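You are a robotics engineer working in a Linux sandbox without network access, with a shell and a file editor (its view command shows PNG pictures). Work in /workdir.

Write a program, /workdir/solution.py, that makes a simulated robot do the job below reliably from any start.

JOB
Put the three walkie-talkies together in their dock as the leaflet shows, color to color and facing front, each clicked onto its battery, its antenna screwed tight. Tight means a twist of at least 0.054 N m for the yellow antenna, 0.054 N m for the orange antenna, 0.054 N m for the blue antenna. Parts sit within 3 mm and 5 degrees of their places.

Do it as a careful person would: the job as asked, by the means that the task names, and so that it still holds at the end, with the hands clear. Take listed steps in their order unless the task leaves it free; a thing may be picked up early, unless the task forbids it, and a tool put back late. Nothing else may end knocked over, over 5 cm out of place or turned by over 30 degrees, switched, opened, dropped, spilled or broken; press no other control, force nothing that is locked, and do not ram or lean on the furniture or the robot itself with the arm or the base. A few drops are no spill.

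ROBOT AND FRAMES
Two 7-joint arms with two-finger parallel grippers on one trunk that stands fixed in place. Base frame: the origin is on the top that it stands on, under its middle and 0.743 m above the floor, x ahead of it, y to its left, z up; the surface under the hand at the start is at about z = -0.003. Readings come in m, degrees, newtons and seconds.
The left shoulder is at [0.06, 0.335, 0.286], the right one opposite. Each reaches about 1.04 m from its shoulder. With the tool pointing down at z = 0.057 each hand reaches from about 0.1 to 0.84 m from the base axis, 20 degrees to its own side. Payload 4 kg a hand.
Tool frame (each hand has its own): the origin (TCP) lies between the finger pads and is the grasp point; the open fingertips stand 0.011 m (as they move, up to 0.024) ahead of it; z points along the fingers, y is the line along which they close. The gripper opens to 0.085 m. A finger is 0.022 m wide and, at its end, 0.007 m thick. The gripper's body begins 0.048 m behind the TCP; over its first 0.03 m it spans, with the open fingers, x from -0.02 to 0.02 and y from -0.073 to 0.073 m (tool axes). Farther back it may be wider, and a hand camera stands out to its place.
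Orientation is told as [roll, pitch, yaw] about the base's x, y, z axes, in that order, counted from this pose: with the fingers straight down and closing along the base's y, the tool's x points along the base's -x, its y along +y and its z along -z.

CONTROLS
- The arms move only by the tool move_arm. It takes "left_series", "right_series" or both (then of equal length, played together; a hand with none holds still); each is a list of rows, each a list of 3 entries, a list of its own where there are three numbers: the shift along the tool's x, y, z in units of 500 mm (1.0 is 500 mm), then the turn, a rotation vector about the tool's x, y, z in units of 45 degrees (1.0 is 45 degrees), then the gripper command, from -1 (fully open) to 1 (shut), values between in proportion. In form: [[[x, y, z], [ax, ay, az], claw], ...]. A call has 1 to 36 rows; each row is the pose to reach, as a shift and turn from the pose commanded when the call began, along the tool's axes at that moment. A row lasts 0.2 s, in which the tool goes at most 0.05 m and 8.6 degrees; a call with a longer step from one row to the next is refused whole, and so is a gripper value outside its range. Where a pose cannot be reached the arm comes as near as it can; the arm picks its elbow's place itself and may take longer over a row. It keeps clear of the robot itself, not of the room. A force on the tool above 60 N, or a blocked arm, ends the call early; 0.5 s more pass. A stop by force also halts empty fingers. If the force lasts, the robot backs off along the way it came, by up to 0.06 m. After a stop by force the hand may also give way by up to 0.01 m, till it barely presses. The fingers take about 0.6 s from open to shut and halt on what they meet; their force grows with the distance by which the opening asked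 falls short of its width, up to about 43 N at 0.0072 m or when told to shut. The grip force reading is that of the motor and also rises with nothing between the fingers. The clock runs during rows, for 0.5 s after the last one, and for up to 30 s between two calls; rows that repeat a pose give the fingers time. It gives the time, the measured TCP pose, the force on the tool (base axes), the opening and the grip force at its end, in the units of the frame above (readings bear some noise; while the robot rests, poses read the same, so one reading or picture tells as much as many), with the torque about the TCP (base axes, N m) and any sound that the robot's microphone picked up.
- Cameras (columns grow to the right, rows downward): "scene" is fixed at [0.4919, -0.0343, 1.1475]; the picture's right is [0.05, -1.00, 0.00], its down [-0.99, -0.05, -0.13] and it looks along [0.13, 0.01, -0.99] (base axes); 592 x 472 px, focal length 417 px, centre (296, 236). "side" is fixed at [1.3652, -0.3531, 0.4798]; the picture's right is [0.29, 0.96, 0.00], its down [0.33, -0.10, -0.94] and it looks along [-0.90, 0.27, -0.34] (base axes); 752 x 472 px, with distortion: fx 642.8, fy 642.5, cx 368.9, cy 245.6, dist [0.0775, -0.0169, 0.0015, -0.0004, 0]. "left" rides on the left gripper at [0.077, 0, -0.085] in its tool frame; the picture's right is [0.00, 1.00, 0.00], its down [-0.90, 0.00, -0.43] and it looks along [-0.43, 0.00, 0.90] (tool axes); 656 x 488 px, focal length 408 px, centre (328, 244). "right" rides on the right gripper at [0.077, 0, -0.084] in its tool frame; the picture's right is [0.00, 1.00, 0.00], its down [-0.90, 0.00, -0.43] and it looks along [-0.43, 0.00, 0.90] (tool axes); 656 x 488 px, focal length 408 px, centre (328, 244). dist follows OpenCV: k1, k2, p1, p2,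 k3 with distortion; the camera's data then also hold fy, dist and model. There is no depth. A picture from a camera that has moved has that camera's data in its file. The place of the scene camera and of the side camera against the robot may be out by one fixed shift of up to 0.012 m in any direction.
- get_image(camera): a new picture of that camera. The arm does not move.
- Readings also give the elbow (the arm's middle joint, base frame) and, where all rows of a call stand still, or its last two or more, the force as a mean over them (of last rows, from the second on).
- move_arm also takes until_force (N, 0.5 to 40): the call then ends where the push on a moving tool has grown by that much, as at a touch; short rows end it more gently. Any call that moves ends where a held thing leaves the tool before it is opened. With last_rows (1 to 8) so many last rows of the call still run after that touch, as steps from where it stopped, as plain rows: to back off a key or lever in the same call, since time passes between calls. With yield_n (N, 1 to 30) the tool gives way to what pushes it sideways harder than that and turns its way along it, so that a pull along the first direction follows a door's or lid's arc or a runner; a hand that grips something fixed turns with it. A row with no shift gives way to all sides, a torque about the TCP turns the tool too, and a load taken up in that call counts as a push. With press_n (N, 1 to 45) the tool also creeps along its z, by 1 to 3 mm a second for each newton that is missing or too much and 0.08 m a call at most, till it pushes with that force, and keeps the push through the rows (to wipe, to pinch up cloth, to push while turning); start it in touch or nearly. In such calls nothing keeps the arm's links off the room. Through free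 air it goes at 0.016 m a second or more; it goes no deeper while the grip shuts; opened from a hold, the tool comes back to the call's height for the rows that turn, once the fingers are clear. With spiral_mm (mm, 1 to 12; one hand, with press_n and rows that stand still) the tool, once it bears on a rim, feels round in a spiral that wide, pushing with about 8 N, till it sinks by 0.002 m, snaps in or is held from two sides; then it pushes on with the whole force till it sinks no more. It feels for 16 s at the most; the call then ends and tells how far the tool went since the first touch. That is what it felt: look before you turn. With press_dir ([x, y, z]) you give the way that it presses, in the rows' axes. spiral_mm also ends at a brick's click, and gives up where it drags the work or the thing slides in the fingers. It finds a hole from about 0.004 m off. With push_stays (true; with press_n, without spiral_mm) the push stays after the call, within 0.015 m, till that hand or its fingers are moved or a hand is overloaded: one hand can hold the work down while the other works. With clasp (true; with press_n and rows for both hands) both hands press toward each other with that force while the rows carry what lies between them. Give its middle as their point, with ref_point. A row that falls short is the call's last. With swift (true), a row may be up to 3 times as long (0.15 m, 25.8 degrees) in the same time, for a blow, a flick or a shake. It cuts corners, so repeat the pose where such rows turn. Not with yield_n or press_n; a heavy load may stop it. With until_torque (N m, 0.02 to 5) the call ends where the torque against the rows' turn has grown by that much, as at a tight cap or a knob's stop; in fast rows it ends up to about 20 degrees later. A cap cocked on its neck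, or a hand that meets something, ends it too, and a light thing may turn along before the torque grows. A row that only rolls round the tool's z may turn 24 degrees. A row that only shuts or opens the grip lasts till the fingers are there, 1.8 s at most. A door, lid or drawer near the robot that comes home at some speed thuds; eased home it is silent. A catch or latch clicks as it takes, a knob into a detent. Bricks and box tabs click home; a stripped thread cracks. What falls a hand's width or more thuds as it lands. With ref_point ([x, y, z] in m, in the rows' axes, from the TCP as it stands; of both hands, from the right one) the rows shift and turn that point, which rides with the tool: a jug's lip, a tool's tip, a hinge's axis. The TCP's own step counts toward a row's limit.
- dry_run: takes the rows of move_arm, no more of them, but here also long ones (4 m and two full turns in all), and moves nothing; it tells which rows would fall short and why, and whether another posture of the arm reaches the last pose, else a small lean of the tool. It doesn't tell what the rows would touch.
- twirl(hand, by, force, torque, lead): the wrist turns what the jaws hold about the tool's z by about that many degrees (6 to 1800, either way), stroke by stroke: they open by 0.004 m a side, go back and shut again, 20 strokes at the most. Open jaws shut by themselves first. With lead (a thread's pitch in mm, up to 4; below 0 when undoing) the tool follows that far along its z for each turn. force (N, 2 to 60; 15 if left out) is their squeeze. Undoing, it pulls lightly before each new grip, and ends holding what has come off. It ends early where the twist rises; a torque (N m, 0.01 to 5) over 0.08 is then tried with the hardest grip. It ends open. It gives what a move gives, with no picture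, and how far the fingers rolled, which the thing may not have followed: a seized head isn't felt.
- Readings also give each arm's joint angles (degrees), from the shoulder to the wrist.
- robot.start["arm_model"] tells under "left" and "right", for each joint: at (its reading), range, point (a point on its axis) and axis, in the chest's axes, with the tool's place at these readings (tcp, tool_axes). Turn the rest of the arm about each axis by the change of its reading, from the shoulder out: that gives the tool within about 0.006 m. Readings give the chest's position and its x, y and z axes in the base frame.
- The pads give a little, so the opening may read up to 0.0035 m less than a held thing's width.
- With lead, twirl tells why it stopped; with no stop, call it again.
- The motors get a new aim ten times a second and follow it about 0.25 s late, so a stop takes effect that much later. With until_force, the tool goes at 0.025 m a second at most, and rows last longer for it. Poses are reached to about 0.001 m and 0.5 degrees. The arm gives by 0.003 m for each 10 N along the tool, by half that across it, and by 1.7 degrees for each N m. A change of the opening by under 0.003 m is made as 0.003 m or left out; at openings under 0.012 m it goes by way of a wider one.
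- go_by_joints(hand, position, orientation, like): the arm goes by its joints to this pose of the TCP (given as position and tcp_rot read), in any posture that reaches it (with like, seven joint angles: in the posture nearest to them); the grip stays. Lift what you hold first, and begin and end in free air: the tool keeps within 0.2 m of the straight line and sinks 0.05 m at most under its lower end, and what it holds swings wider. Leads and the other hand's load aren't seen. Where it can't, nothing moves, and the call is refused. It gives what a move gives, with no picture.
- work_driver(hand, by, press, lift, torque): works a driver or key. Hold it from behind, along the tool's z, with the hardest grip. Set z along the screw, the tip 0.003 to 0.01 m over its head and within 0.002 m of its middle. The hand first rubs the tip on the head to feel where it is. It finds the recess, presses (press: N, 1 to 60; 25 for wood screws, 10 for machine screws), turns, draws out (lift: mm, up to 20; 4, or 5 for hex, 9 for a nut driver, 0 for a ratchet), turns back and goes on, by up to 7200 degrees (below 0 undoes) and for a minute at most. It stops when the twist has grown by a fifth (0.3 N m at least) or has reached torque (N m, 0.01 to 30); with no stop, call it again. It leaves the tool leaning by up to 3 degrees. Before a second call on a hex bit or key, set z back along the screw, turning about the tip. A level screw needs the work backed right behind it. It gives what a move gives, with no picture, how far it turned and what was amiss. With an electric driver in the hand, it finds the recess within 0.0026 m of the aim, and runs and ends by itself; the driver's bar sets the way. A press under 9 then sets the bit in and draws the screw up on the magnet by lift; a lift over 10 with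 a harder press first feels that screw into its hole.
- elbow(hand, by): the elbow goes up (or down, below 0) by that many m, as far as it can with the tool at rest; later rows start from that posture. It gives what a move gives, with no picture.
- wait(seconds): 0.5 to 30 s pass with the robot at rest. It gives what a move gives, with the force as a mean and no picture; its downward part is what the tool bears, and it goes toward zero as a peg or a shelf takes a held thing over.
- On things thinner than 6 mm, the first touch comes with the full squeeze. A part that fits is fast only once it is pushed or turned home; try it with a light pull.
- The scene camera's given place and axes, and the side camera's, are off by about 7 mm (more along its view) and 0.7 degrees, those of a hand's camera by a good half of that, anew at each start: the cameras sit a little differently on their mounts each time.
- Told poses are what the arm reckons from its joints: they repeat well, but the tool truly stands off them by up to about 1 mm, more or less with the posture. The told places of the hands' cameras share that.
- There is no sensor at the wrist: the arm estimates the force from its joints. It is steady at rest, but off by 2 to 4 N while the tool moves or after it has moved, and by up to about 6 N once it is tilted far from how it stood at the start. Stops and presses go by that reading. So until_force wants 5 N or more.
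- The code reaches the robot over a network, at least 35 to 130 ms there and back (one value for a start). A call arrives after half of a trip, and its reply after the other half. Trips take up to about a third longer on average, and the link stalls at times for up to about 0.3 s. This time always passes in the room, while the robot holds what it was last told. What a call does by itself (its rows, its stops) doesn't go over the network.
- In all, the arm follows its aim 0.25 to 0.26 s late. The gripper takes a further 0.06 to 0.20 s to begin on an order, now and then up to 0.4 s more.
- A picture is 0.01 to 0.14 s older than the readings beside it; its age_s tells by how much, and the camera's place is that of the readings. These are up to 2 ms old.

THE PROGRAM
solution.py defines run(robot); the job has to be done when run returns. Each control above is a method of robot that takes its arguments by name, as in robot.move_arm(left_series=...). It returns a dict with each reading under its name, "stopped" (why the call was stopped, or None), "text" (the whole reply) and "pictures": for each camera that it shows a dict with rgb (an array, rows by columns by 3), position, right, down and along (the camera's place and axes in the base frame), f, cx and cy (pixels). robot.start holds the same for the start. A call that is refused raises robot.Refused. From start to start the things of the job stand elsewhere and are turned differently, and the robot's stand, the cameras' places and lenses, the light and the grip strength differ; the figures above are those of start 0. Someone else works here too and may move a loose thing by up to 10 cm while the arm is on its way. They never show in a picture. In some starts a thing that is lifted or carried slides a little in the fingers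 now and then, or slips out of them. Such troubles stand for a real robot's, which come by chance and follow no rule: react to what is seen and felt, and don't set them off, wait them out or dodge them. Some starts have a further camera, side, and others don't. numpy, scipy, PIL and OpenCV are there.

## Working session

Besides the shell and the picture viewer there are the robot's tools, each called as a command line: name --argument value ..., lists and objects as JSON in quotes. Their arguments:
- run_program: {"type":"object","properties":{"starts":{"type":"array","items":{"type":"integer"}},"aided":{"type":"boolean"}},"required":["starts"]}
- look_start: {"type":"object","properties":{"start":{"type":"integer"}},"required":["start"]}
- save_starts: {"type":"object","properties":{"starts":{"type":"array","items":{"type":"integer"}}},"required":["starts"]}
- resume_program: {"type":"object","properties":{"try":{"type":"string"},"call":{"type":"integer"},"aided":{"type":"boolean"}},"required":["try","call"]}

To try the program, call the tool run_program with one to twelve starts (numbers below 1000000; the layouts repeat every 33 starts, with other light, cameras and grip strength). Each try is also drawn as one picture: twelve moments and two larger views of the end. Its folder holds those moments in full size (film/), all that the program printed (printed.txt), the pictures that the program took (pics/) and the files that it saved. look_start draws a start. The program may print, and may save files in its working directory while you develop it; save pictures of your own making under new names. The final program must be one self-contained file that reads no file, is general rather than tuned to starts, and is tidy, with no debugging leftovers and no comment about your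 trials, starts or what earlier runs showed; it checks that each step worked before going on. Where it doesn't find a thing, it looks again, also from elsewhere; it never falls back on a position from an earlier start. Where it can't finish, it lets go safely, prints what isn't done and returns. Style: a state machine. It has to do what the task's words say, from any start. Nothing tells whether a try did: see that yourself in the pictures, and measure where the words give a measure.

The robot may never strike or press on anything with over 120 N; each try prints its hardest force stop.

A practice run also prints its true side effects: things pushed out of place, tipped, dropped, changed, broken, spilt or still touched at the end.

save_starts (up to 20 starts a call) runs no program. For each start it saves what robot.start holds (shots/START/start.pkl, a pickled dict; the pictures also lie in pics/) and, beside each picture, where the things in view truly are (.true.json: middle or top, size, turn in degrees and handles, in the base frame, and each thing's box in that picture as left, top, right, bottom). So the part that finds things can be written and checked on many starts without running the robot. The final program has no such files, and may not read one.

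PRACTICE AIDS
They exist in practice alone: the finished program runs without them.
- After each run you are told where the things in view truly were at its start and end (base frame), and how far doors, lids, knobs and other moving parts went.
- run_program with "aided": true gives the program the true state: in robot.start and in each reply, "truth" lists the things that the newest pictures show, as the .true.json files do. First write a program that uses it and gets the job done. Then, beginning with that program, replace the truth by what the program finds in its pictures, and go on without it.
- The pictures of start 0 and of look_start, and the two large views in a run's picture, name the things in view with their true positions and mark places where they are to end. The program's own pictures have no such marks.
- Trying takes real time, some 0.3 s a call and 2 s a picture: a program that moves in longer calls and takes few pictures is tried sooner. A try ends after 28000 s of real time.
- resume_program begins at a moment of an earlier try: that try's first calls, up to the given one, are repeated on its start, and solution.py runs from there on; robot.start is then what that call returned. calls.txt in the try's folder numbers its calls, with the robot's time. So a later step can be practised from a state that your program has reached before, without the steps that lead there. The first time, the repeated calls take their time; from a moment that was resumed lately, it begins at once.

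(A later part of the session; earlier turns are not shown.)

```bash
cd /workdir && cat dev/src/70_hands.py dev/hook.py
```

```text
# ---------------------------------------------------------------- moving and looking

class Hands:
    """Moves and looks with one arm at a time; the other waits aside."""

    def __init__(self, robot):
        self.robot = robot
        self.arms = [Arm(robot, side) for side in ("left", "right")]
        self.scene = Scene(self.arms)

    def travel(self, arm, goal):
        """Go to the goal by a free way; False if there is none or the arm falls short."""
        if arm is not self.arm:
            self.park()
            self.arm = arm
        if abs(arm.joints[2]) > 50 * DEG:
            arm.raise_elbow()
        balls, held = hand_balls(max(arm.opening, arm.asked_opening)), self.scene.held
        if held:
            points = np.array(list(itertools.product(*np.linspace(held.low, held.high, 3).T)))
            balls = np.vstack([balls, np.insert(apply(self.scene.in_hand, points), 3, 0, axis=1)])
        ways = (way for way in arm.routes(goal) if self.scene.way_is_free(way, balls))
        for way in itertools.islice(ways, 4):
            if arm.can_follow(way):
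                self.move([*way[1:], goal])
                distance, angle = gap(arm.pose, goal)
                return distance < 0.006 and angle < 3 * DEG
        return False

    def move(self, poses, **options):
        went = self.arm.follow(poses, **options)
        self.check_hold()
        if not went:
            raise Setback(f"the {self.arm.side} arm was stopped: {self.arm.stopped}")

    def check_hold(self):
        scene, part = self.scene, self.scene.held
        if part:
            part.pose = self.arm.pose @ scene.in_hand
            scene.last_seen[part.key] = part.middle
            if self.arm.opening < 0.005:
                scene.held = None
                raise Setback(f"the {part} slipped out of the fingers")

    def park(self):
        arm = self.arm
        yaw = np.clip(arm.to_polar(arm.pose)[5], -1.5, 1.5)
        for heading in np.sign(arm.shoulder[1]) * np.array([60, 40, 80]) * DEG:
            if self.travel(arm, arm.from_polar([0.38, heading, 0.1, 0, 0, yaw])):
                return
        raise Setback(f"the {arm.side} arm finds no way aside")

    def park_both(self):
        for self.arm in sorted(self.arms, key=lambda arm: arm is not self.arm):
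            self.park()

    def photo(self, camera=None):
        picture = self.robot.get_image(camera=camera or self.arm.side)["pictures"]
        return View(picture[camera]) if camera else View(picture[self.arm.side], self.arm)

    def look(self, target, distance, arms, lean=(0, 0, 0), dislike=None):
        """A view of the target from the handiest pose, or None. `dislike` prices tool poses."""
        options = []
        for arm in [self.arm] if self.scene.held else arms:
            poses, costs = viewpoints(self.scene, arm, target, distance, np.multiply(lean, DEG))
            costs += [0.4 * gap(arm.pose, pose)[1] + 1.5 * (arm is not self.arm) for pose in poses]
            costs += dislike(poses) if dislike else 0
            options += [(cost, arm, pose) for cost, pose in zip(costs, poses) if np.isfinite(cost)]
        for _, arm, pose in sorted(options, key=lambda option: option[0])[:24:4]:
            if not self.scene.held and arm.pose[2, 3] > self.scene.level + 0.07:
                arm.asked_opening = WIDE_OPEN
            if self.travel(arm, pose):
                return self.photo()
        return None

    def take(self, part, grasp):
        """From the stand-off, close the fingers on the part and lift it a little."""
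        arm, goal = self.arm, part.pose @ grasp.pose
        self.move([goal @ shift(-Z * (STAND_OFF - 0.005))])
        if arm.feel_toward(goal, 10) and gap(arm.pose, goal)[0] > 0.004:
            raise Setback(f"the fingers met something on their way to the {part}")
        arm.set_fingers(0)
        if abs(arm.opening - grasp.width + 0.001) > 0.004:
            raise Setback(f"the fingers did not close squarely on the {part}")
        miss = step_of(between(arm.pose, goal)) * [1, 0, 1, 0, 1, 0]
        self.scene.in_hand = nudge(miss) @ np.linalg.inv(grasp.pose)
        self.scene.held, part.sunk_to = self.scene.loose.pop(part.key), -np.inf
        self.move([shift(Z * 0.024) @ arm.pose], stride=0.008)

    def lower_onto(self, target, heights, offset=(0, 0, 0)):
        """Bring the held part down to the pose `target()`, looking from each height on the way.

        Returns how far above that pose it came to rest.
        """
        def hand_at(height):
            return shift(Z * height + offset) @ target() @ np.linalg.inv(self.scene.in_hand)

        part = self.scene.held
        if not self.travel(self.arm, hand_at(heights[0])):
            raise Setback(f"there is no way to carry the {part} there")
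        self.scene.notice(self.photo())
        for height in heights[1:]:
            self.move([hand_at(height)] * 2, stride=0.015)
            self.scene.notice(self.photo())
        self.move([hand_at(heights[-1] - 0.002)])
        for force in (7, 12):
            self.arm.feel_toward(hand_at(-0.006), force)
            self.check_hold()
            proud = part.pose[2, 3] - target()[2, 3]
            if proud < 0.005:
                break
        return proud

    def let_go(self):
        self.arm.set_fingers(min(self.arm.opening + FINGER_PLAY + 0.002, WIDE_OPEN))
        self.scene.held = None


# ---------------------------------------------------------------- DEV HOOK
import builtins, pickle, time, traceback
_f=open('dbg.txt','w'); _T={}; _now=[0]; _pic=[0]; _t0=time.time()
np.set_printoptions(precision=1,suppress=True,linewidth=200)
def dbg(*a): builtins.print('%.0f'%_now[0],*a,file=_f,flush=True)
def print(*a): builtins.print(*a); dbg('PRINT',*a)
def _true(key):
    return _T.get('walkie-talkie dock' if key[0]=='dock' else f"{key[1]} {'walkie-talkie' if key[0]=='radio' else key[0]}")
def _err(th):
    t=_true(th.key)
    if not t: return ''
    h={'battery':.033,'radio':.046,'antenna':.0375,'dock':-.021}[th.kind]
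    c=apply(th.pose,np.array([[0,0,h]]))[0]
    return 'err%s yaw %.0f tilt %.0f/%.0f'%((c-t['centre'])*1000,0 if th.kind=='antenna' else wrap(bearing(th.pose[:3,0])-t['yaw']*DEG)/DEG,np.arccos(np.clip(th.pose[2,2],-1,1))/DEG,t['tilt'])
class _Robot:
    def __init__(s,r): s.r=r; s.start=r.start; s.Refused=r.Refused; s.n=0
    def __getattr__(s,name):
        def call(**k):
            s.n+=1; o=getattr(s.r,name)(**k); _now[0]=o.get('time_s',_now[0])
            if name=='get_image':
                _pic[0]=s.n
                for t in o.get('truth') or []: _T[t['name']]=t
            elif name=='dry_run':
                if 'short' in o['text']: dbg('   dry',o['text'][:260])
            else:
                h=k.get('hand') or ('left' if 'left_series' in k else 'right')
                dbg('   .',s.n,name[:5],h[0],len(k.get(h+'_series',[])),np.array(o[h+'_position'])*1000,'j',np.round(o[h+'_joint angles']).astype(int),'F',o[h+'_contact_force'],'Mz',o[h+'_moment'][2],'op',o[h+'_opening'],o[h+'_grip_force'],'STOP '+o['stopped'][:70] if o['stopped'] else '','HEARD '+str(o['heard']) if o.get('heard') else '')
            return o
        return call
def _wrap(owner,name,after):
    f=getattr(owner,name) if owner else globals()[name]
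    def g(*a,**k):
        t=time.process_time(); r=f(*a,**k); after(r,time.process_time()-t,*a,**k); return r
    setattr(owner,name,g) if owner else globals().__setitem__(name,g)
def _state(name):
    f=getattr(Job,name)
    def g(j):
        dbg('==',name.upper(),*(j.key or ()))
        if name=='choose':
            r=[a.robot for a in j.hands.arms]
            for a in j.hands.arms: a.robot=None
            pickle.dump(_plain(j),open('state%03d.pkl'%r[0].n,'wb'))
            for a in j.hands.arms: a.robot=r[0]
        return f(j)
    setattr(Job,name,g)
def _th(t): return t and (t.kind,t.colour,t.pose,t.sunk_to,t.votes)
def _sc(s,bare=True): return dict(dock=_th(s.dock),leaflet=_th(s.leaflet),held=_th(s.held),in_hand=s.in_hand,loose=[_th(t) for t in s.loose.values()],seated=set(s.seated),fix=[(b.pose,b.half) for b in s.fixtures],bare=np.packbits(s.bare) if bare else None,tint=s.table_tint)
def _plain(j): return dict(scene=_sc(j.scene),arms=[dict(a.__dict__) for a in j.hands.arms],cal=[a.side for a in j.arms],active=j.hands.arm.side)
for _s in State:
    if _s is not State.DONE: _state(_s.name.lower())
def _photo(v,dt,h,camera=None):
    if not camera: pickle.dump(dict(scene=_sc(h.scene,False),arm={k:x for k,x in h.arm.__dict__.items() if k!='robot'},told=v.told,focal=v.focal),open('view%03d.pkl'%_pic[0],'wb'))
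_wrap(Hands,'photo',_photo)
_notice=Scene.notice
def _n(s,v,expected=None):
    before=dict(s.loose); d0=s.dock; ih=s.in_hand; t=time.process_time()
    if s.held: prior=_err(s.held)
    try: _notice(s,v,expected)
    finally:
        o=s.things(s.dock.key)
        dbg(' pic',_pic[0],'%.1fs'%(time.process_time()-t),'dock %s sh %.2f g %.2f'%(s.dock is not d0,share_in_view(v,s.dock,o),grade(v,s.dock,o)),_err(s.dock))
        if s.held: dbg('  held g %.2f'%grade(v,s.held,s.things(s.held.key)),'moved',step_of(between(ih,s.in_hand))*[1e3,1e3,1e3,57,57,57],_err(s.held),'prior',prior)
        for k in before:
            if k not in s.loose: dbg('  LOST',*k,'%.2f'%grade(v,before[k],s.things(k)),_err(before[k]))
        for k,p in s.loose.items():
            if before.get(k) is not p or k==expected: dbg('  NEW' if before.get(k) is not p else '  exp',p,'g %.2f m %.0f'%(grade(v,p,s.things(k)),(p.votes[0]-p.votes[1:].max())*1e6),_err(p))
Scene.notice=_n
_wrap(None,'plan',lambda h,dt,s,arms,p,*a: dbg(' plan %.1fs'%dt,p,h and ('%.2f'%h.cost,h.arm.side,h.grasp.name[:2],h.stop is not None and (h.stop[:3,3]*1000,round(h.stop[2,2])))))
_wrap(None,'calibrate_camera',lambda r,dt,a,V,d: dbg(' calib',a.side,len(V),step_of(a.lens_error)*[1e3,1e3,1e3,57,57,57],[round(grade(v,d,[]),2).item() for v in V],_err(d)))
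_wrap(None,'spot_leaflet',lambda r,dt,P,l: dbg(' leaflet',len(P),r[0] and r[0].pose[:3,3]*1000,r[1]))
_wrap(None,'spot_dock',lambda r,dt,v: dbg(' spot_dock',_pic[0],'%.2f'%r[0],r[1].pose[:2,3]*1000))
_wrap(Scene,'accept_dock',lambda r,dt,s,v,d: dbg(' accept',r,'%.2f'%grade(v,d,s.things(d.key)),_err(d)))
_wrap(Scene,'is_seated',lambda r,dt,s,v,k: dbg(' is_seated',*k,r,'sh %.2f g %.2f'%(share_in_view(v,s.in_seat(k),s.things(k)),grade(v,s.in_seat(k),s.things(k))),_err(s.in_seat(k))))
_wrap(Hands,'lower_onto',lambda r,dt,*a: dbg(' proud %.1f'%(r*1000)))
_wrap(Hands,'travel',lambda r,dt,h,a,g: r or dbg(' NO TRAVEL',a.side,g[:3,3]*1000,np.array(a.posture(g))*[1e3,57.3,57.3,57.3,57.3],'%.1fs'%dt))
def run(robot):
    try: Job(_Robot(robot)).run()
    except Exception: dbg(traceback.format_exc()); raise
    finally: builtins.print('sim %.0f real %.0f cpu %.0f'%(_now[0],time.time()-_t0,time.process_time()))
```

```bash
cd /workdir && cat dev/src/80_job.py
```

```text
# ---------------------------------------------------------------- the job

State = Enum("State", "CLEAR_VIEW FIND_DOCK FIND_LEAFLET CALIBRATE SURVEY CHOOSE SEARCH EXAMINE PICK "
                      "SET_DOWN INSERT CLICK SCREW CHECK RECOVER PUT_AWAY INSPECT WITHDRAW DONE")

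# Wrist roll, distance and lean of the views of the dock that show how a hand's camera is mounted.
CALIBRATION_VIEWS = ((100, 0.28, (0, 0, 0)), (50, 0.21, (15, 0, 0)), (0, 0.26, (0, 22, 0)),
                     (-50, 0.21, (-15, 0, 0)), (-100, 0.19, (0, 0, 0)))
# How far above its seat a part rests before it is clicked or screwed home.
FIRST_REST = {"battery": 0.0, "radio": 0.001, "antenna": 0.003}
SURE_MARGIN = 70e-6
CLICK_FORCE = 50
TIGHT_TWIST, THREAD_PITCH = 0.1, 0.001
MOST_SETBACKS = 10


class Job:
    """The state machine: each state is the method of its name, which returns the next state."""

    def __init__(self, robot):
        self.robot, self.hands = robot, Hands(robot)
        self.scene = self.hands.scene
        self.arms, self.key, self.hop = [], None, None
        self.finished, self.abandoned = set(), set()
        self.setbacks, self.grasps_tried = Counter(), Counter()

    def run(self):
        state = State.CLEAR_VIEW
        while state is not State.DONE:
            try:
                state = getattr(self, state.name.lower())()
            except (Setback, self.robot.Refused) as setback:
                print(f"{state.name.lower()}: {setback}")
                state = self.after_setback(state, setback)
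        missing = [f"{colour} {kind}" for kind, colour in PARTS if (kind, colour) not in self.finished]
        print(f"Not done: {', '.join(missing)}." if missing else "All three walkie-talkies are assembled.")

    def after_setback(self, state, setback):
        if state is State.WITHDRAW:
            return State.DONE
        self.setbacks[self.key] += 1
        if self.setbacks[self.key] >= MOST_SETBACKS:
            if self.key is None or self.setbacks[self.key] > MOST_SETBACKS + 3:
                return State.WITHDRAW
            self.abandoned.add(self.key)
        return State.FIND_DOCK if isinstance(setback, DockMoved) else State.RECOVER

    def observe(self, target, distance, dislike=None):
        view = self.hands.look(target, distance, self.arms, dislike=dislike)
        if view:
            self.scene.notice(view)
        return view

    # -- getting to know the scene

    def clear_view(self):
        self.hands.park_both()
        return State.FIND_DOCK

    def find_dock(self):
        cameras = [name for name in self.robot.start["pictures"] if name in ("scene", "side")]
        hints = sorted((spot_dock(self.hands.photo(name)) for name in cameras), key=lambda hint: -hint[0])
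        places = [dock.middle for dock in [self.scene.dock, *(hint[1] for hint in hints)] if dock]
        places += [np.array([x, y, 0]) for x in (0.45, 0.75, 0.2) for y in (0, 0.35, -0.35)]
        for place in places:
            for _ in range(2):
                view = self.hands.look(place, 0.5, self.arms or self.hands.arms)
                score, dock = spot_dock(view) if view else (0, None)
                if score < 0.4:
                    break
                if self.scene.accept_dock(view, dock):
                    return State.SURVEY if self.arms else State.FIND_LEAFLET
                place = dock.middle
        print("The dock was not found within reach.")
        return State.WITHDRAW

    def find_leaflet(self):
        scene, points = self.scene, np.zeros((0, 3))
        places = [scene.beside_dock(x, y) for y in (0.12, 0.3, -0.2) for x in (-0.25, 0.25)]
        for _ in range(6):
            place = places.pop(0)
            views = [self.hands.look(place + side * scene.dock.pose[:3, 0], 0.5, self.hands.arms)
                     for side in (0.035, -0.035)]
            if all(views):
                points = np.vstack([points, common_points(*views)])
            seen_before = scene.leaflet
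            scene.leaflet, doubt = spot_leaflet(points, scene.level)
            if scene.leaflet and (doubt < 0.06 or seen_before):
                scene.fence_leaflet(doubt)
                break
            if scene.leaflet:
                places.insert(0, scene.leaflet.pose[:3, 3] + Z * 0.03)
        scene.headroom = 0.112
        return State.CALIBRATE

    def calibrate(self):
        """Fit the dock and each hand camera's mounting and white to views from all round."""
        dock, self.arms = self.scene.dock, []
        for arm in sorted(self.hands.arms, key=lambda arm: arm is not self.hands.arm):
            way_round = np.copysign(DEG, arm.posture(arm.pose)[4])
            views = [self.hands.look(dock.pose[:3, 3], distance, [arm], lean,
                                     lambda poses: 3 * np.abs(arm.posture(poses)[4] - roll * way_round))
                     for roll, distance, lean in CALIBRATION_VIEWS]
            if calibrate_camera(arm, [view for view in views if view], dock):
                self.arms.append(arm)
        if not self.arms:
            raise DockMoved("neither hand gets good views of the dock")
        return State.SURVEY

    def survey(self):
        places = [self.scene.beside_dock(x, y) for x, y in ((-0.29, -0.05), (0, 0.08), (0.29, -0.05))]
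        for place in sorted(places, key=lambda place: np.linalg.norm(place - self.hands.arm.shoulder)):
            self.observe(place, 0.36)
        return State.CHOOSE

    # -- one part after the other

    def choose(self):
        """Take the cheapest part of the leaflet's present step."""
        scene = self.scene
        due = [key for number, key in enumerate(PARTS) if key not in self.finished | self.abandoned
               and (number < 3 or PARTS[number - 3] in self.finished)]
        due = [scene.held.key] if scene.held else [key for key in due if key[0] == due[0][0]]
        if not due:
            return State.INSPECT
        for self.key in due:
            if self.key in self.abandoned:
                return State.PUT_AWAY
            if self.key in scene.seated:
                return self.fastening()
            if self.key not in scene.loose and not scene.held:
                return State.SEARCH
        hops = [plan(scene, self.arms, scene.held or scene.loose[self.key], self.surcharge) for self.key in due]
        self.hop = min(filter(None, hops), key=lambda hop: hop.cost, default=self.hop)
        if not any(hops):
            if scene.held:
                return State.PUT_AWAY
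            self.setbacks[self.key] += 3
            raise Setback(f"no hand can get at the {scene.loose.pop(self.key)}")
        self.key = self.hop.key
        return self.placing() if scene.held else State.PICK if self.is_sure() else State.EXAMINE

    def surcharge(self, arm, grasp):
        if self.scene.held:
            return 0 if arm is self.hop.arm and grasp.name == self.hop.grasp.name else np.inf
        return 0.5 * (arm is not self.hands.arm) + 1.5 * self.grasps_tried[self.key, arm, grasp.name]

    def is_sure(self):
        votes = self.scene.loose[self.key].votes
        return self.key[0] == "antenna" or votes[0] - votes[1:].max() > SURE_MARGIN

    def placing(self):
        return State.INSERT if self.hop.stop is None else State.SET_DOWN

    def fastening(self):
        return {"battery": State.CHECK, "radio": State.CLICK, "antenna": State.SCREW}[self.key[0]]

    def search(self):
        """Look where the part or its like was last seen, then ever farther round the dock."""
        scene = self.scene
        seen = sorted(scene.last_seen, key=lambda key: (key != self.key, key[0] != self.key[0]))
        start = np.r_[scene.last_seen[seen[0]][:2], scene.level + 0.03] if seen else scene.dock.middle
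        places = [scene.beside_dock(x, y) for x in (-0.44, -0.22, 0, 0.22, 0.44) for y in (-0.15, 0.05, 0.25)]
        places.sort(key=lambda place: np.linalg.norm(place - start))
        for place in [start, start, *places]:
            facing = self.hands.arm.pose[:3, 0]
            self.observe(place, 0.33, lambda poses: np.abs(poses[:, :3, 0] @ facing))
            if self.key in scene.loose:
                return State.CHOOSE
        print(f"The {Thing(*self.key)} is nowhere to be seen.")
        self.abandoned.add(self.key)
        return State.CHOOSE

    def examine(self):
        """Look from several sides until it is plain which way round the part is."""
        for angle in (0, 50, -50, 90):
            part = self.scene.loose[self.key]
            side = turn(Z * angle * DEG)[:3, :3] @ part.pose[:3, 1 if part.pose[2, 2] > 0.7 else 0]
            self.observe(part.middle, 0.21, lambda poses: -3 * np.abs(poses[:, :3, 0] @ side))
            if self.key not in self.scene.loose or self.is_sure():
                return State.CHOOSE
        raise Setback(f"can't tell the front of the {self.scene.loose.pop(self.key)} from its back")

    def pick(self):
        _, key, arm, grasp, _ = self.hop
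        planned = self.scene.loose[key].pose
        self.grasps_tried[key, arm, grasp.name] += 1
        arm.asked_opening = grasp.width + FINGER_PLAY
        if not self.hands.travel(arm, planned @ grasp.pose @ shift(-Z * STAND_OFF)):
            raise Setback(f"the {arm.side} hand finds no way to the {self.scene.loose[key]}")
        self.scene.notice(self.hands.photo(), expected=key)
        part = self.scene.loose.get(key)
        if part is None or np.any(np.greater(gap(planned, part.pose), (0.008, 8 * DEG))):
            self.grasps_tried[key, arm, grasp.name] -= 1
            raise Setback(f"the {Thing(*key)} is not where it was")
        self.hands.take(part, grasp)
        return self.placing()

    def set_down(self):
        part = self.scene.held
        if abs(self.hands.lower_onto(lambda: self.hop.stop, (0.025,))) > 0.007:
            self.scene.bare &= np.linalg.norm(map_points(part.middle[2]) - part.middle, axis=-1) > 0.03
            raise Setback(f"the {part} does not meet the table where expected")
        self.hands.let_go()
        self.scene.loose[self.key] = part
        self.hands.arm.back_off()
        self.scene.notice(self.hands.photo(), expected=self.key)
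        self.setbacks[self.key] += 0.5
        if self.setbacks[self.key] > MOST_SETBACKS:
            self.abandoned.add(self.key)
        return State.CHOOSE

    def insert(self):
        scene, part = self.scene, self.scene.held
        twist = np.eye(4)
        if part.kind == "antenna":
            seats = np.array([scene.in_seat(self.key).pose @ turn(Z * yaw * DEG) for yaw in range(0, 360, 10)])
            rolls = self.hop.arm.posture(seats @ self.hop.grasp.pose)[4]
            costs = hold_costs(scene, [self.hop.arm], part, seats, [self.hop.grasp]).ravel()
            twist = between(seats[0], seats[np.argmin(costs + np.abs(rolls + 120 * DEG))])
        heights = (0.07, 0.016)
        for x, y in ((0, 0), (0, 0), (2, 0), (-2, 0), (0, 2), (0, -2)):
            proud = self.hands.lower_onto(lambda: scene.in_seat(self.key).pose @ twist, heights,
                                          scene.dock.pose[:3, :2] @ [x, y] / 1000)
            if abs(proud - FIRST_REST[part.kind]) < 0.0032:
                self.hands.let_go()
                scene.seated.add(self.key)
                return self.fastening()
            self.hands.move([shift(Z * 0.012) @ self.hands.arm.pose], stride=0.01)
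            heights = (0.016,)
        print(f"The {part} does not go into its seat; it is set down and taken anew.")
        self.setbacks[self.key] += 3
        return State.PUT_AWAY

    def click(self):
        """Press on the radio's top with the fingertips, either side of knob and stud."""
        hands, radio = self.hands, self.scene.in_seat(self.key)
        hands.arm.back_off(0.05)
        spread = 0.013
        tips = np.array([shift([-0.002, 0, RADIO_HEIGHT + fingertip_lead(spread)]) @ turn(Z * yaw) @ TOOL_DOWN
                         for yaw in (0, np.pi)])
        _, arm, tip = min(((arm.strain(radio.pose @ tip) + gap(arm.pose, radio.pose @ tip)[1] / 3
                            + (arm is not hands.arm), arm, tip) for arm in self.arms for tip in tips),
                          key=lambda option: option[0])
        arm.asked_opening = spread
        if not hands.travel(arm, shift(Z * 0.02) @ radio.pose @ tip):
            raise Setback(f"no hand gets over the {radio}")
        self.confirm_seated()
        top = self.scene.in_seat(self.key).pose @ tip
        if not arm.feel_toward(shift(-Z * 0.008) @ top) or gap(arm.pose, top)[0] > 0.005:
            raise Setback(f"the top of the {radio} is not at its height")
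        clicked = "snap" in arm.heard or "click" in arm.heard
        for _ in range(12):
            if clicked or arm.force[2] > CLICK_FORCE or not arm.follow([arm.pose @ shift(Z * 0.002)]):
                break
            clicked = "snap" in arm.heard or "click" in arm.heard
        if not clicked:
            self.setbacks[self.key] += 3
            raise Setback(f"the {radio} was not heard to click")
        return State.CHECK

    def screw(self):
        """Turn the antenna, stroke by stroke, until the twist left in the wrist shows it tight."""
        hands, antenna = self.hands, self.scene.in_seat(self.key)
        grasp = grasps_of(antenna)[0]
        point = (antenna.pose @ grasp.pose)[:3, 3]
        arm, stroke = max(((arm, roll_range(self.scene, arm, point, self.key)) for arm in self.arms),
                          key=lambda option: len(option[1]) + 8 * (option[0] is hands.arm))
        if len(stroke) < 4:
            raise Setback(f"no hand has room to turn the {antenna}")
        if np.any(np.greater(gap(arm.pose, stroke[0]), (0.012, 25 * DEG))):
            hands.arm.back_off()
            arm.asked_opening = grasp.width + FINGER_PLAY
            if not hands.travel(arm, shift(Z * STAND_OFF) @ stroke[0]):
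                raise Setback(f"no hand gets over the {antenna}")
            self.confirm_seated()
        start = shift(self.scene.in_seat(self.key).middle - antenna.middle) @ stroke[0]
        hands.move([start], stride=0.01)
        angle = (len(stroke) - 1) * 10 * DEG
        for _ in range(int(5 * 2 * np.pi / angle) + 1):
            arm.set_fingers(grasp.width - 0.0048)
            if arm.opening < grasp.width - 0.003:
                raise Setback(f"the {antenna} is not between the fingers")
            arm.roll(angle, THREAD_PITCH * angle / (2 * np.pi))
            loaded = arm.moment[2]
            arm.set_fingers(grasp.width + FINGER_PLAY)
            twist = abs(loaded - arm.moment[2])
            if twist > TIGHT_TWIST:
                print(f"The {antenna} holds a twist of {twist:.2f} N m.")
                return State.CHECK
            arm.roll(-angle)
        self.setbacks[self.key] += 3
        raise Setback(f"the {antenna} does not get tight")

    def confirm_seated(self):
        view, part = self.hands.photo(), self.scene.in_seat(self.key)
        self.scene.notice(view)
        if not self.scene.is_seated(view, self.key):
            self.scene.seated.remove(self.key)
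            raise Setback(f"the {part} is not in its seat")

    def check(self):
        self.hands.arm.back_off(0.08)
        self.confirm_seated()
        self.finished.add(self.key)
        return State.CHOOSE

    # -- setbacks and the end

    def recover(self):
        """Get clear of what the hand was at."""
        arm = self.hands.arm
        if self.scene.held:
            self.hands.move([shift(Z * 0.03) @ arm.pose], stride=0.01)
        elif clearance(arm.pose, hand_balls(arm.opening), self.scene.blocks()) < 0.008:
            if arm.asked_opening < arm.opening - 0.002:
                self.hands.let_go()
            arm.back_off()
        return State.CHOOSE if self.arms else State.FIND_DOCK

    def put_away(self):
        """Set the held part down on the table."""
        scene, part = self.scene, self.scene.held
        stops = np.array([resting(part, face, yaw * DEG, spot, scene.level) for face in FACES
                          for spot in scene.free_spots(part.middle) for yaw in range(0, 360, 30)])
        costs = hold_costs(scene, [self.hop.arm], part, stops.reshape(-1, 4, 4), [self.hop.grasp])
        if np.isinf(costs).all():
            raise Setback(f"there is no place to set the {part} down")
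        self.hop = self.hop._replace(stop=stops[costs.argmin()])
        return State.SET_DOWN

    def inspect(self):
        """Look at the whole dock from its front."""
        self.key, front = None, -self.scene.dock.pose[:3, 1]
        view = self.observe(self.scene.dock.middle + Z * 0.1, 0.32, lambda poses: -2 * poses[:, :3, 0] @ front)
        amiss = {key for key in self.finished if view and not self.scene.is_seated(view, key)}
        if amiss:
            self.finished -= amiss
            raise Setback(f"not in place: {', '.join(str(Thing(*key)) for key in amiss)}")
        return State.WITHDRAW

    def withdraw(self):
        arm = self.hands.arm
        if self.scene.held:
            arm.feel_toward(shift(Z * (self.scene.level - arm.pose[2, 3])) @ arm.pose)
            self.hands.let_go()
            arm.back_off()
        self.hands.park_both()
        return State.DONE


def run(robot):
    Job(robot).run()
```

```bash
cd /workdir && grep -v '^[0-9]*    \. ' runs/014_start5/dbg.txt | cut -c1-230 | head -230
```

```text
0 == CLEAR_VIEW
7 == FIND_DOCK
7  spot_dock 5 0.97 [395. -55.]
7  spot_dock 6 0.70 [395. -30.]
7    dry right hand would fall short: row 14, 15, 16, 17, 18, 19, 20, 21, 22, 23 (row 14: joint 6, 7 at its end (1 is at the shoulder); short by 0.006 m and 90.0 degrees; another posture of the arm reaches the last pose)
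7    dry right hand would fall short: row 14, 15, 16, 17, 18, 19, 20, 21, 22, 23 (row 14: joint 6, 7 at its end (1 is at the shoulder); short by 0.007 m and 90.0 degrees; another posture of the arm reaches the last pose)
7    dry right hand would fall short: row 14, 15, 16, 17, 18, 19, 20, 21, 22, 23 (row 14: joint 6, 7 at its end (1 is at the shoulder); short by 0.013 m and 91.0 degrees; another posture of the arm reaches the last pose)
7    dry right hand would fall short: row 14, 15, 16, 17, 18, 19, 20, 21, 22, 23 (row 14: joint 6, 7 at its end (1 is at the shoulder); short by 0.013 m and 91.0 degrees; another posture of the arm reaches the last pose)
7  NO TRAVEL right [294.2 -55.3 405.7] [ 564.3   49.3    0.    92.2 -130.7] 0.0s
13  spot_dock 13 0.98 [405. -60.]
13  accept True 0.89 err[-1.4  5.2  1.3] yaw -0 tilt 0/0
13 == FIND_LEAFLET
18  leaflet 288 [ 443.1 -361.3   -0.7] 0.04738397253471771
18 == CALIBRATE
36  calib right 5 [-1.  -2.2 -0.4  0.3 -0.1 -0. ] [0.97, 0.97, 0.97, 0.97, 0.96] err[ 0.2 -0.  -0.1] yaw -0 tilt 0/0
62  calib left 5 [-4.6 -2.  -7.4 -0.2  0.5 -0.1] [0.91, 0.91, 0.97, 0.91, 0.92] err[-0.  -0.9  0.3] yaw -0 tilt 0/0
62 == SURVEY
65  pic 56 0.8s dock True sh 0.53 g 0.90 err[ 0.3 -2.6  0.3] yaw -0 tilt 0/0
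65   NEW yellow radio g 0.82 m 81 err[-0.8 -2.  -0.2] yaw -0 tilt 0/0
65   NEW orange radio g 0.87 m 84 err[-0.4 -0.6  0.3] yaw 0 tilt 0/0
65   NEW blue radio g 0.93 m 162 err[ 0.  -1.2  0.2] yaw 0 tilt 0/0
69  pic 59 0.3s dock True sh 1.01 g 0.97 err[-0.2 -1.2  0.3] yaw -0 tilt 0/0
69   NEW orange battery g 0.88 m 0 err[ 0.3 -1.4 -0.2] yaw 180 tilt 0/0
71  pic 62 0.7s dock True sh 0.16 g 0.94 err[-0.2 -1.2  0.3] yaw -0 tilt 0/0
71   NEW yellow battery g 0.90 m 0 err[ 0.3 -0.8  0. ] yaw 0 tilt 0/0
71   NEW yellow antenna g 0.87 m 0 err[-0.2 -1.2  0.8] yaw 0 tilt 0/0
71   NEW blue battery g 0.92 m 0 err[ 0.4 -0.9  0.1] yaw -180 tilt 0/0
71   NEW blue antenna g 0.84 m 0 err[-0.4 -0.1  0.8] yaw 0 tilt 0/0
71 == CHOOSE
71  plan 0.4s yellow battery ('0.86', 'right', (0, 0), False)
71  plan 0.4s orange battery ('0.82', 'right', (0, 0), False)
71  plan 0.4s blue battery ('1.06', 'right', (180, 0), False)
71 == PICK battery orange
87  pic 67 0.2s dock True sh 0.51 g 0.90 err[-0.5 -0.3  0.3] yaw -0 tilt 0/0
87   exp orange battery g 0.92 m 211 err[ 0.2 -0.4  0.1] yaw 0 tilt 0/0
87   NEW orange antenna g 0.91 m 0 err[0.4 0.4 0.5] yaw 0 tilt 0/0
94 == INSERT battery orange
97  pic 74 0.1s dock True sh 0.47 g 0.96 err[ 0.3 -0.2  0.3] yaw -0 tilt 0/0
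97   held g 0.89 moved [-0.7  0.1  0.7  0.  -0.2  0. ] err[ 0.5 -0.5  1.7] yaw -0 tilt 1/0 prior err[-0.   0.1  1. ] yaw -0 tilt 0/0
99  pic 76 0.1s dock True sh 0.41 g 0.96 err[ 0.5 -0.5  0.3] yaw -0 tilt 0/0
99   held g 0.82 moved [ 4.  0. -1. -0. -5.  0.] err[-0.2  0.5  3.8] yaw -0 tilt 5/0 prior err[ 0.7 -0.2  4.9] yaw -0 tilt 0/0
102  proud 4.6
105  pic 83 0.1s dock True sh 0.43 g 0.96 err[0.9 0.2 0.3] yaw -0 tilt 0/0
105   held g 0.79 moved [ 0.4 -0.1 -0.1 -0.  -0.6  0. ] err[0.2 0.9 3. ] yaw -0 tilt 1/3 prior err[0.2 0.9 3.1] yaw -0 tilt 0/3
108  proud 4.0
111  pic 90 0.1s dock True sh 0.43 g 0.96 err[0.9 0.2 0.3] yaw -0 tilt 0/0
111   held g 0.81 moved [ 0.4 -0.   0.2 -0.  -0.3  0. ] err[0.3 0.  4. ] yaw -0 tilt 0/3 prior err[ 0.5 -0.2  3.8] yaw -0 tilt 0/3
114  proud 7.4
116  pic 97 0.1s dock True sh 0.43 g 0.96 err[ 1.1 -0.   0.3] yaw -0 tilt 0/0
116   held g 0.81 moved [-0.9  0.   0.2 -0.   0.3  0. ] err[ 0.5 -0.2  4.1] yaw -0 tilt 0/3 prior err[-0.   0.3  4. ] yaw -0 tilt 1/3
119  proud 3.7
121  pic 103 0.1s dock True sh 0.43 g 0.96 err[ 1.  -0.   0.3] yaw -0 tilt 0/0
121   held g 0.83 moved [ 2.3  0.   0.1 -0.  -2.2 -0. ] err[-0.5  0.6  4.3] yaw 0 tilt 2/2 prior err[ 0.4 -0.1  4.2] yaw 0 tilt 0/2
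124  proud 8.1
127  pic 110 0.1s dock True sh 0.43 g 0.96 err[ 1.2 -0.3  0.3] yaw -0 tilt 0/0
127   held g 0.82 moved [-0.9  0.  -0.  -0.   0.6  0. ] err[0.4 0.4 4.2] yaw -0 tilt 0/3 prior err[-0.   0.8  4.2] yaw -0 tilt 1/3
129  proud 4.4
130 PRINT The orange battery does not go into its seat; it is set down and taken anew.
130 == PUT_AWAY battery orange
130 == SET_DOWN battery orange
134  pic 116 0.4s dock True sh 0.21 g 0.88 err[ 0.1 -0.8  0.3] yaw 0 tilt 0/0
134   held g 0.91 moved [-1.3  0.3 -6.8 -0.   2.4 -0. ] err[ 0.1 -0.2 -0.1] yaw -0 tilt 3/3 prior err[ 0.3 -0.   6.7] yaw -0 tilt 0/3
137  proud -0.2
139  pic 121 0.3s dock True sh 0.45 g 0.91 err[ 0.2 -0.5  0.3] yaw -0 tilt 0/0
139   exp orange battery g 0.93 m 211 err[1.1 0.5 0.3] yaw -0 tilt 0/0
139 == CHOOSE battery orange
139  plan 0.4s yellow battery ('0.36', 'right', (0, 0), False)
139  plan 0.4s orange battery ('0.35', 'right', (180, 0), False)
139  plan 0.4s blue battery ('0.56', 'right', (180, 0), False)
139 == PICK battery orange
139    dry right hand would fall short: row 23, 24 (row 23: joint 6, 7 at its end (1 is at the shoulder); short by 0.002 m and 30.0 degrees; another posture of the arm reaches the last pose)
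139    dry right hand would fall short: row 23, 24 (row 23: joint 6, 7 at its end (1 is at the shoulder); short by 0.002 m and 30.0 degrees; another posture of the arm reaches the last pose)
139    dry right hand would fall short: row 22, 23, 24 (row 22: joint 6, 7 at its end (1 is at the shoulder); short by 0.001 m and 32.0 degrees; another posture of the arm reaches the last pose)
139    dry right hand would fall short: row 22, 23, 24 (row 22: joint 6, 7 at its end (1 is at the shoulder); short by 0.001 m and 32.0 degrees; another posture of the arm reaches the last pose)
139  NO TRAVEL right [456.2  49.5 126.8] [ 574.    43.6    0.    59.3 -106.3] 0.0s
139 PRINT pick: the right hand finds no way to the orange battery
139 == RECOVER battery orange
139 == CHOOSE battery orange
139  plan 0.4s yellow battery ('0.36', 'right', (0, 0), False)
139  plan 0.4s orange battery ('0.54', 'right', (90, 0), False)
139  plan 0.4s blue battery ('0.56', 'right', (180, 0), False)
139 == PICK battery yellow
150  pic 128 0.1s dock False sh 0.00 g 0.69 err[ 0.2 -0.5  0.3] yaw -0 tilt 0/0
150   exp yellow battery g 0.93 m 343 err[ 0.3 -0.  -0.2] yaw 0 tilt 0/0
156 == INSERT battery yellow
164  pic 135 0.1s dock True sh 0.44 g 0.91 err[-0.4 -0.5  0.3] yaw -0 tilt 0/0
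164   held g 0.87 moved [ 0.1  0.4  0.8  0.1 -0.3 -0.1] err[ 1.  -0.8  1. ] yaw -0 tilt 0/0 prior err[ 1.2 -0.5  0.2] yaw -0 tilt 0/0
165  pic 137 0.1s dock True sh 0.37 g 0.89 err[ 1.1 -0.5  0.3] yaw -0 tilt 0/0
165   held g 0.80 moved [ 0.1 -0.2  0.3  0.1 -0.  -0. ] err[ 1.  -0.1  1.2] yaw 0 tilt 0/0 prior err[ 0.9 -0.4  0.9] yaw 0 tilt 0/0
168  proud 0.6
169 == CHECK battery yellow
171  pic 142 0.0s dock True sh 0.78 g 0.92 err[0.2 0.  0.3] yaw -0 tilt 0/0
171  is_seated battery yellow True sh 1.02 g 0.89 err[-0.5 -0.4  0.3] yaw -0 tilt 0/0
171 == CHOOSE battery yellow
171  plan 0.5s orange battery ('0.54', 'right', (90, 0), False)
171  plan 0.5s blue battery ('0.56', 'right', (0, 0), False)
171 == PICK battery orange
175  pic 145 0.1s dock True sh 0.52 g 0.89 err[ 0.8 -0.5  0.3] yaw -0 tilt 0/0
175   exp orange battery g 0.88 m 401 err[0.9 0.6 0.1] yaw -0 tilt 0/0
182 == INSERT battery orange
185  pic 152 0.1s dock True sh 0.77 g 0.91 err[ 0.8 -0.2  0.3] yaw -0 tilt 0/0
185   held g 0.87 moved [ 0.  -0.1 -0.1 -0.6 -0.1  0. ] err[ 0.3 -0.2 -0.1] yaw 1 tilt 0/0 prior err[ 0.4  0.  -0. ] yaw 1 tilt 0/0
187  pic 154 0.1s dock True sh 0.57 g 0.86 err[ 0.9 -0.3  0.3] yaw -0 tilt 0/0
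187   held g 0.76 moved [-0.2  1.1 -0.6  0.4 -0.1  0. ] err[-0.1 -0.7 -0.7] yaw 0 tilt 0/0 prior err[ 0.2  0.1 -0. ] yaw 0 tilt 0/0
189  proud -0.9
190 == CHECK battery orange
192  pic 159 0.0s dock True sh 0.79 g 0.90 err[1.1 0.3 0.3] yaw -0 tilt 0/0
192  is_seated battery orange True sh 1.02 g 0.72 err[ 1.1 -0.7  0.3] yaw -0 tilt 0/0
192 == CHOOSE battery orange
192  plan 0.5s blue battery ('0.56', 'right', (0, 0), False)
192 == PICK battery blue
196  pic 162 0.2s dock True sh 0.17 g 0.96 err[-3.1 -0.2  0.3] yaw -0 tilt 0/0
196   exp blue battery g 0.92 m 237 err[ 0.6 -0.3 -0.2] yaw 0 tilt 0/0
202 == INSERT battery blue
206  pic 169 0.1s dock True sh 0.19 g 0.95 err[0.9 0.2 0.3] yaw -0 tilt 0/0
206   held g 0.83 moved [-0.1  0.1  0.8  0.1 -0.  -0.1] err[ 1.1 -0.3  0.6] yaw -0 tilt 0/1 prior err[ 1.1 -0.2 -0.2] yaw -0 tilt 0/1
208  pic 171 0.0s dock False sh 0.10 g 0.89 err[0.9 0.2 0.3] yaw -0 tilt 0/0
208   held g 0.76 moved [-0.2 -0.   0.3  0.1 -0.1 -0. ] err[1.2 0.4 0.9] yaw -0 tilt 0/0 prior err[1.  0.5 0.6] yaw -0 tilt 0/0
211  proud 0.3
212 == CHECK battery blue
214  pic 176 0.0s dock True sh 0.21 g 0.92 err[1.3 0.5 0.3] yaw -0 tilt 0/0
214  is_seated battery blue True sh 1.02 g 0.90 err[ 1.  -0.   0.3] yaw -0 tilt 0/0
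214 == CHOOSE battery blue
214  plan 0.5s yellow radio ('0.36', 'right', (0, 0), False)
214  plan 0.5s orange radio ('0.36', 'right', (0, 0), False)
214  plan 0.5s blue radio ('0.32', 'right', (180, 0), False)
214 == PICK radio blue
221  pic 179 0.1s dock False sh 0.07 g 0.66 err[1.3 0.5 0.3] yaw -0 tilt 0/0
221   exp blue radio g 0.91 m 335 err[ 0.6 -0.1  0.3] yaw 0 tilt 0/0
228 == INSERT radio blue
231  pic 186 0.0s dock True sh 0.33 g 0.88 err[ 2.7 -1.1  0.3] yaw 0 tilt 0/0
231   held g 0.92 moved [ 2.2  0.5 -4.4  0.  -1.1  0.1] err[0.1 0.5 0.9] yaw -0 tilt 1/1 prior err[1.4 0.1 5.3] yaw -0 tilt 0/1
233  pic 188 0.1s dock True sh 0.40 g 0.87 err[1.4 0.1 0.3] yaw -0 tilt 0/0
233   held g 0.96 moved [ 0.1 -0.3  0.4  0.1  0.1 -0.1] err[-0.   1.   0.9] yaw 0 tilt 0/0 prior err[-0.1  0.6  0.5] yaw 0 tilt 0/0
235  proud 1.8
236 == CLICK radio blue
239  pic 195 0.0s dock True sh 0.38 g 0.88 err[ 1.4 -0.1  0.3] yaw -0 tilt 0/0
239  is_seated radio blue True sh 0.84 g 0.91 err[ 0.  -0.6 -0.7] yaw -0 tilt 0/0
247 == CHECK radio blue
249  pic 206 0.0s dock True sh 0.43 g 0.87 err[ 2.2 -0.8  0.3] yaw -0 tilt 0/0
249  is_seated radio blue True sh 1.02 g 0.82 err[ 0.9 -1.3  0.3] yaw -0 tilt 0/0
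249 == CHOOSE radio blue
249  plan 0.5s yellow radio ('0.36', 'right', (0, 0), False)
249  plan 0.5s orange radio ('0.36', 'right', (0, 0), False)
249 == PICK radio yellow
249    dry right hand would fall short: row 24 (row 24: joint 6, 7 at its end (1 is at the shoulder); short by 0.001 m and 6.0 degrees; another posture of the arm reaches the last pose)
249    dry right hand would fall short: row 24 (row 24: joint 6, 7 at its end (1 is at the shoulder); short by 0.001 m and 6.0 degrees; another posture of the arm reaches the last pose)
249    dry right hand would fall short: row 22, 23, 24 (row 22: joint 6, 7 at its end (1 is at the shoulder); short by 0.002 m and 9.0 degrees; another posture of the arm reaches the last pose)
249    dry right hand would fall short: row 22, 23, 24 (row 22: joint 6, 7 at its end (1 is at the shoulder); short by 0.002 m and 9.0 degrees; another posture of the arm reaches the last pose)
249  NO TRAVEL right [193.2 102.1 154.3] [489.7  72.4   0.   53.  112.9] 0.0s
249 PRINT pick: the right hand finds no way to the yellow radio
249 == RECOVER radio yellow
249 == CHOOSE radio yellow
249  plan 0.5s yellow radio ('0.36', 'right', (180, 0), False)
249  plan 0.5s orange radio ('0.36', 'right', (0, 0), False)
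249 == PICK radio yellow
254  pic 213 0.1s dock True sh 0.38 g 0.88 err[ 4.1 -1.4  0.3] yaw -0 tilt 0/0
254   exp yellow radio g 0.94 m 322 err[ 0.1  0.1 -0. ] yaw 1 tilt 0/0
261 == INSERT radio yellow
266  pic 220 0.0s dock True sh 0.26 g 0.95 err[ 0.8 -0.7  0.3] yaw -0 tilt 0/0
266   held g 0.95 moved [ 1.1  0.2 -5.9  0.1 -0.5  0.1] err[ 0.4 -0.1  0.9] yaw -0 tilt 0/0 prior err[ 1.  -0.4  6.8] yaw -0 tilt 0/0
268  pic 222 0.1s dock True sh 0.22 g 0.95 err[ 0.6 -0.5  0.3] yaw -0 tilt 0/0
268   held g 0.94 moved [ 0.7  0.   0.   0.1 -0.   0. ] err[-0.1  0.3  0.5] yaw -0 tilt 0/0 prior err[ 0.4 -0.2  0.5] yaw -0 tilt 0/0
270  proud 1.3
272 == CLICK radio yellow
274  pic 229 0.0s dock True sh 0.23 g 0.95 err[ 0.8 -0.5  0.3] yaw -0 tilt 0/0
274  is_seated radio yellow True sh 0.84 g 0.83 err[-0.8  0.  -0.7] yaw -0 tilt 0/0
282 == CHECK radio yellow
284  pic 239 0.0s dock True sh 0.27 g 0.95 err[ 0.9 -0.4  0.3] yaw -0 tilt 0/0
284  is_seated radio yellow True sh 1.02 g 0.93 err[0.2 0.1 0.3] yaw -0 tilt 0/0
284 == CHOOSE radio yellow
284  plan 0.6s orange radio ('0.36', 'right', (0, 0), False)
284 == PICK radio orange
284    dry right hand would fall short: row 24 (row 24: joint 7 at its end (1 is at the shoulder); short by 0.002 m and 23.0 degrees; another posture of the arm reaches the last pose)
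284    dry right hand would fall short: row 24 (row 24: joint 7 at its end (1 is at the shoulder); short by 0.002 m and 23.0 degrees; another posture of the arm reaches the last pose)
284    dry right hand would fall short: row 22, 23, 24 (row 22: joint 6, 7 at its end (1 is at the shoulder); short by 0.002 m and 26.0 degrees; another posture of the arm reaches the last pose)
284    dry right hand would fall short: row 22, 23, 24 (row 22: joint 6, 7 at its end (1 is at the shoulder); short by 0.002 m and 26.0 degrees; another posture of the arm reaches the last pose)
284  NO TRAVEL right [201.8 208.1 154.8] [588.3  74.9   0.   64.1 114.4] 0.0s
284 PRINT pick: the right hand finds no way to the orange radio
284 == RECOVER radio orange
284 == CHOOSE radio orange
284  plan 0.6s orange radio ('0.54', 'right', (90, 0), False)
284 == PICK radio orange
290  pic 246 0.0s dock False sh 0.06 g 0.65 err[ 0.9 -0.4  0.3] yaw -0 tilt 0/0
290   exp orange radio g 0.88 m 716 err[-0.   0.8  0.4] yaw 1 tilt 0/0
298 == INSERT radio orange
302  pic 253 0.1s dock True sh 0.57 g 0.86 err[ 0.8 -0.1  0.3] yaw -0 tilt 0/0
302   held g 0.90 moved [ 0.3  0.   0.4  0.3 -0.1  0.1] err[0.4 0.1 0.5] yaw -0 tilt 0/0 prior err[ 0.4 -0.2  0.1] yaw -0 tilt 0/0
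304  pic 255 0.1s dock True sh 0.57 g 0.88 err[0.8 0.1 0.3] yaw -0 tilt 0/0
304   held g 0.90 moved [-0.   0.1  0.2  0.1 -0.1  0.1] err[0.4 0.1 1. ] yaw 0 tilt 0/1 prior err[0.3 0.2 0.8] yaw 0 tilt 0/1
307  proud 2.0
308 == CLICK radio orange
313  pic 262 0.0s dock True sh 0.34 g 0.95 err[1.1 0.4 0.3] yaw -0 tilt 0/0
313  is_seated radio orange True sh 0.80 g 0.76 err[ 0.1 -0.6 -0.7] yaw -0 tilt 0/0
320 == CHECK radio orange
322  pic 272 0.0s dock True sh 0.43 g 0.94 err[-0.2  0.3  0.3] yaw -0 tilt 0/0
322  is_seated radio orange True sh 1.01 g 0.94 err[ 0.8 -0.7  0.3] yaw -0 tilt 0/0
322 == CHOOSE radio orange
322  plan 1.8s yellow antenna ('1.26', 'right', (180, 15), False)
322  plan 1.8s orange antenna ('0.19', 'right', (270, 0), False)
322  plan 1.8s blue antenna ('0.19', 'right', (180, 0), False)
322 == PICK antenna blue
332  pic 275 0.1s dock True sh 0.19 g 0.83 err[-1.4 -0.3  0.3] yaw -0 tilt 0/0
332   exp blue antenna g 0.89 m 0 err[-0.4 -0.2  0.2] yaw 0 tilt 0/0
339 == INSERT antenna blue
349  pic 283 0.0s dock True sh 0.51 g 0.93 err[ 0.6 -0.1  0.3] yaw -0 tilt 0/0
349   held g 0.97 moved [ 0.9 -0.1 -0.3  0.  -0.4  0. ] err[ 0.8 -0.5 -0.2] yaw 0 tilt 0/0 prior err[ 1.4 -0.7  0.1] yaw 0 tilt 0/0
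350  pic 285 0.0s dock True sh 0.44 g 0.95 err[ 0.6 -0.3  0.3] yaw -0 tilt 0/0
350   held g 0.99 moved [ 0.  -0.   0.1  0.  -0.3  0. ] err[ 1.3  0.3 -0.2] yaw 0 tilt 1/0 prior err[ 1.2  0.3 -0.3] yaw 0 tilt 0/0
353  proud 0.6
354 == SCREW antenna blue
399 PRINT The blue antenna holds a twist of 0.13 N m.
399 == CHECK antenna blue
401  pic 310 0.0s dock True sh 0.35 g 0.95 err[-0.5  0.1  0.3] yaw -0 tilt 0/0
401  is_seated antenna blue True sh 1.00 g 0.77 err[-0.1  0.2  1.8] yaw 0 tilt 0/0
401 == CHOOSE antenna blue
401  plan 1.8s yellow antenna ('1.26', 'right', (180, 15), False)
401  plan 1.8s orange antenna ('0.19', 'right', (180, 0), False)
401 == PICK antenna orange
413  pic 314 0.1s dock False sh 0.03 g 0.58 err[-0.5  0.1  0.3] yaw -0 tilt 0/0
413   exp orange antenna g 0.89 m 0 err[-0.2  0.2  0. ] yaw 0 tilt 0/0
420 == INSERT antenna orange
426  pic 321 0.0s dock True sh 0.47 g 0.95 err[-0.2 -0.2  0.3] yaw -0 tilt 0/0
426   held g 0.99 moved [-0.1  0.1  0.1 -0.  -0.2  0. ] err[ 0.7 -0.5  0. ] yaw 0 tilt 0/0 prior err[ 0.6 -0.4 -0.1] yaw 0 tilt 0/0
428  pic 323 0.0s dock True sh 0.38 g 0.96 err[0.  0.1 0.3] yaw -0 tilt 0/0
428   held g 0.99 moved [ 0.1 -0.  -0.1  0.   0.   0. ] err[ 0.8 -0.6  0.1] yaw 0 tilt 0/0 prior err[ 0.9 -0.6  0.1] yaw 0 tilt 0/0
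430  proud 0.6
431 == SCREW antenna orange
438 PRINT The orange antenna holds a twist of 0.14 N m.
438 == CHECK antenna orange
```

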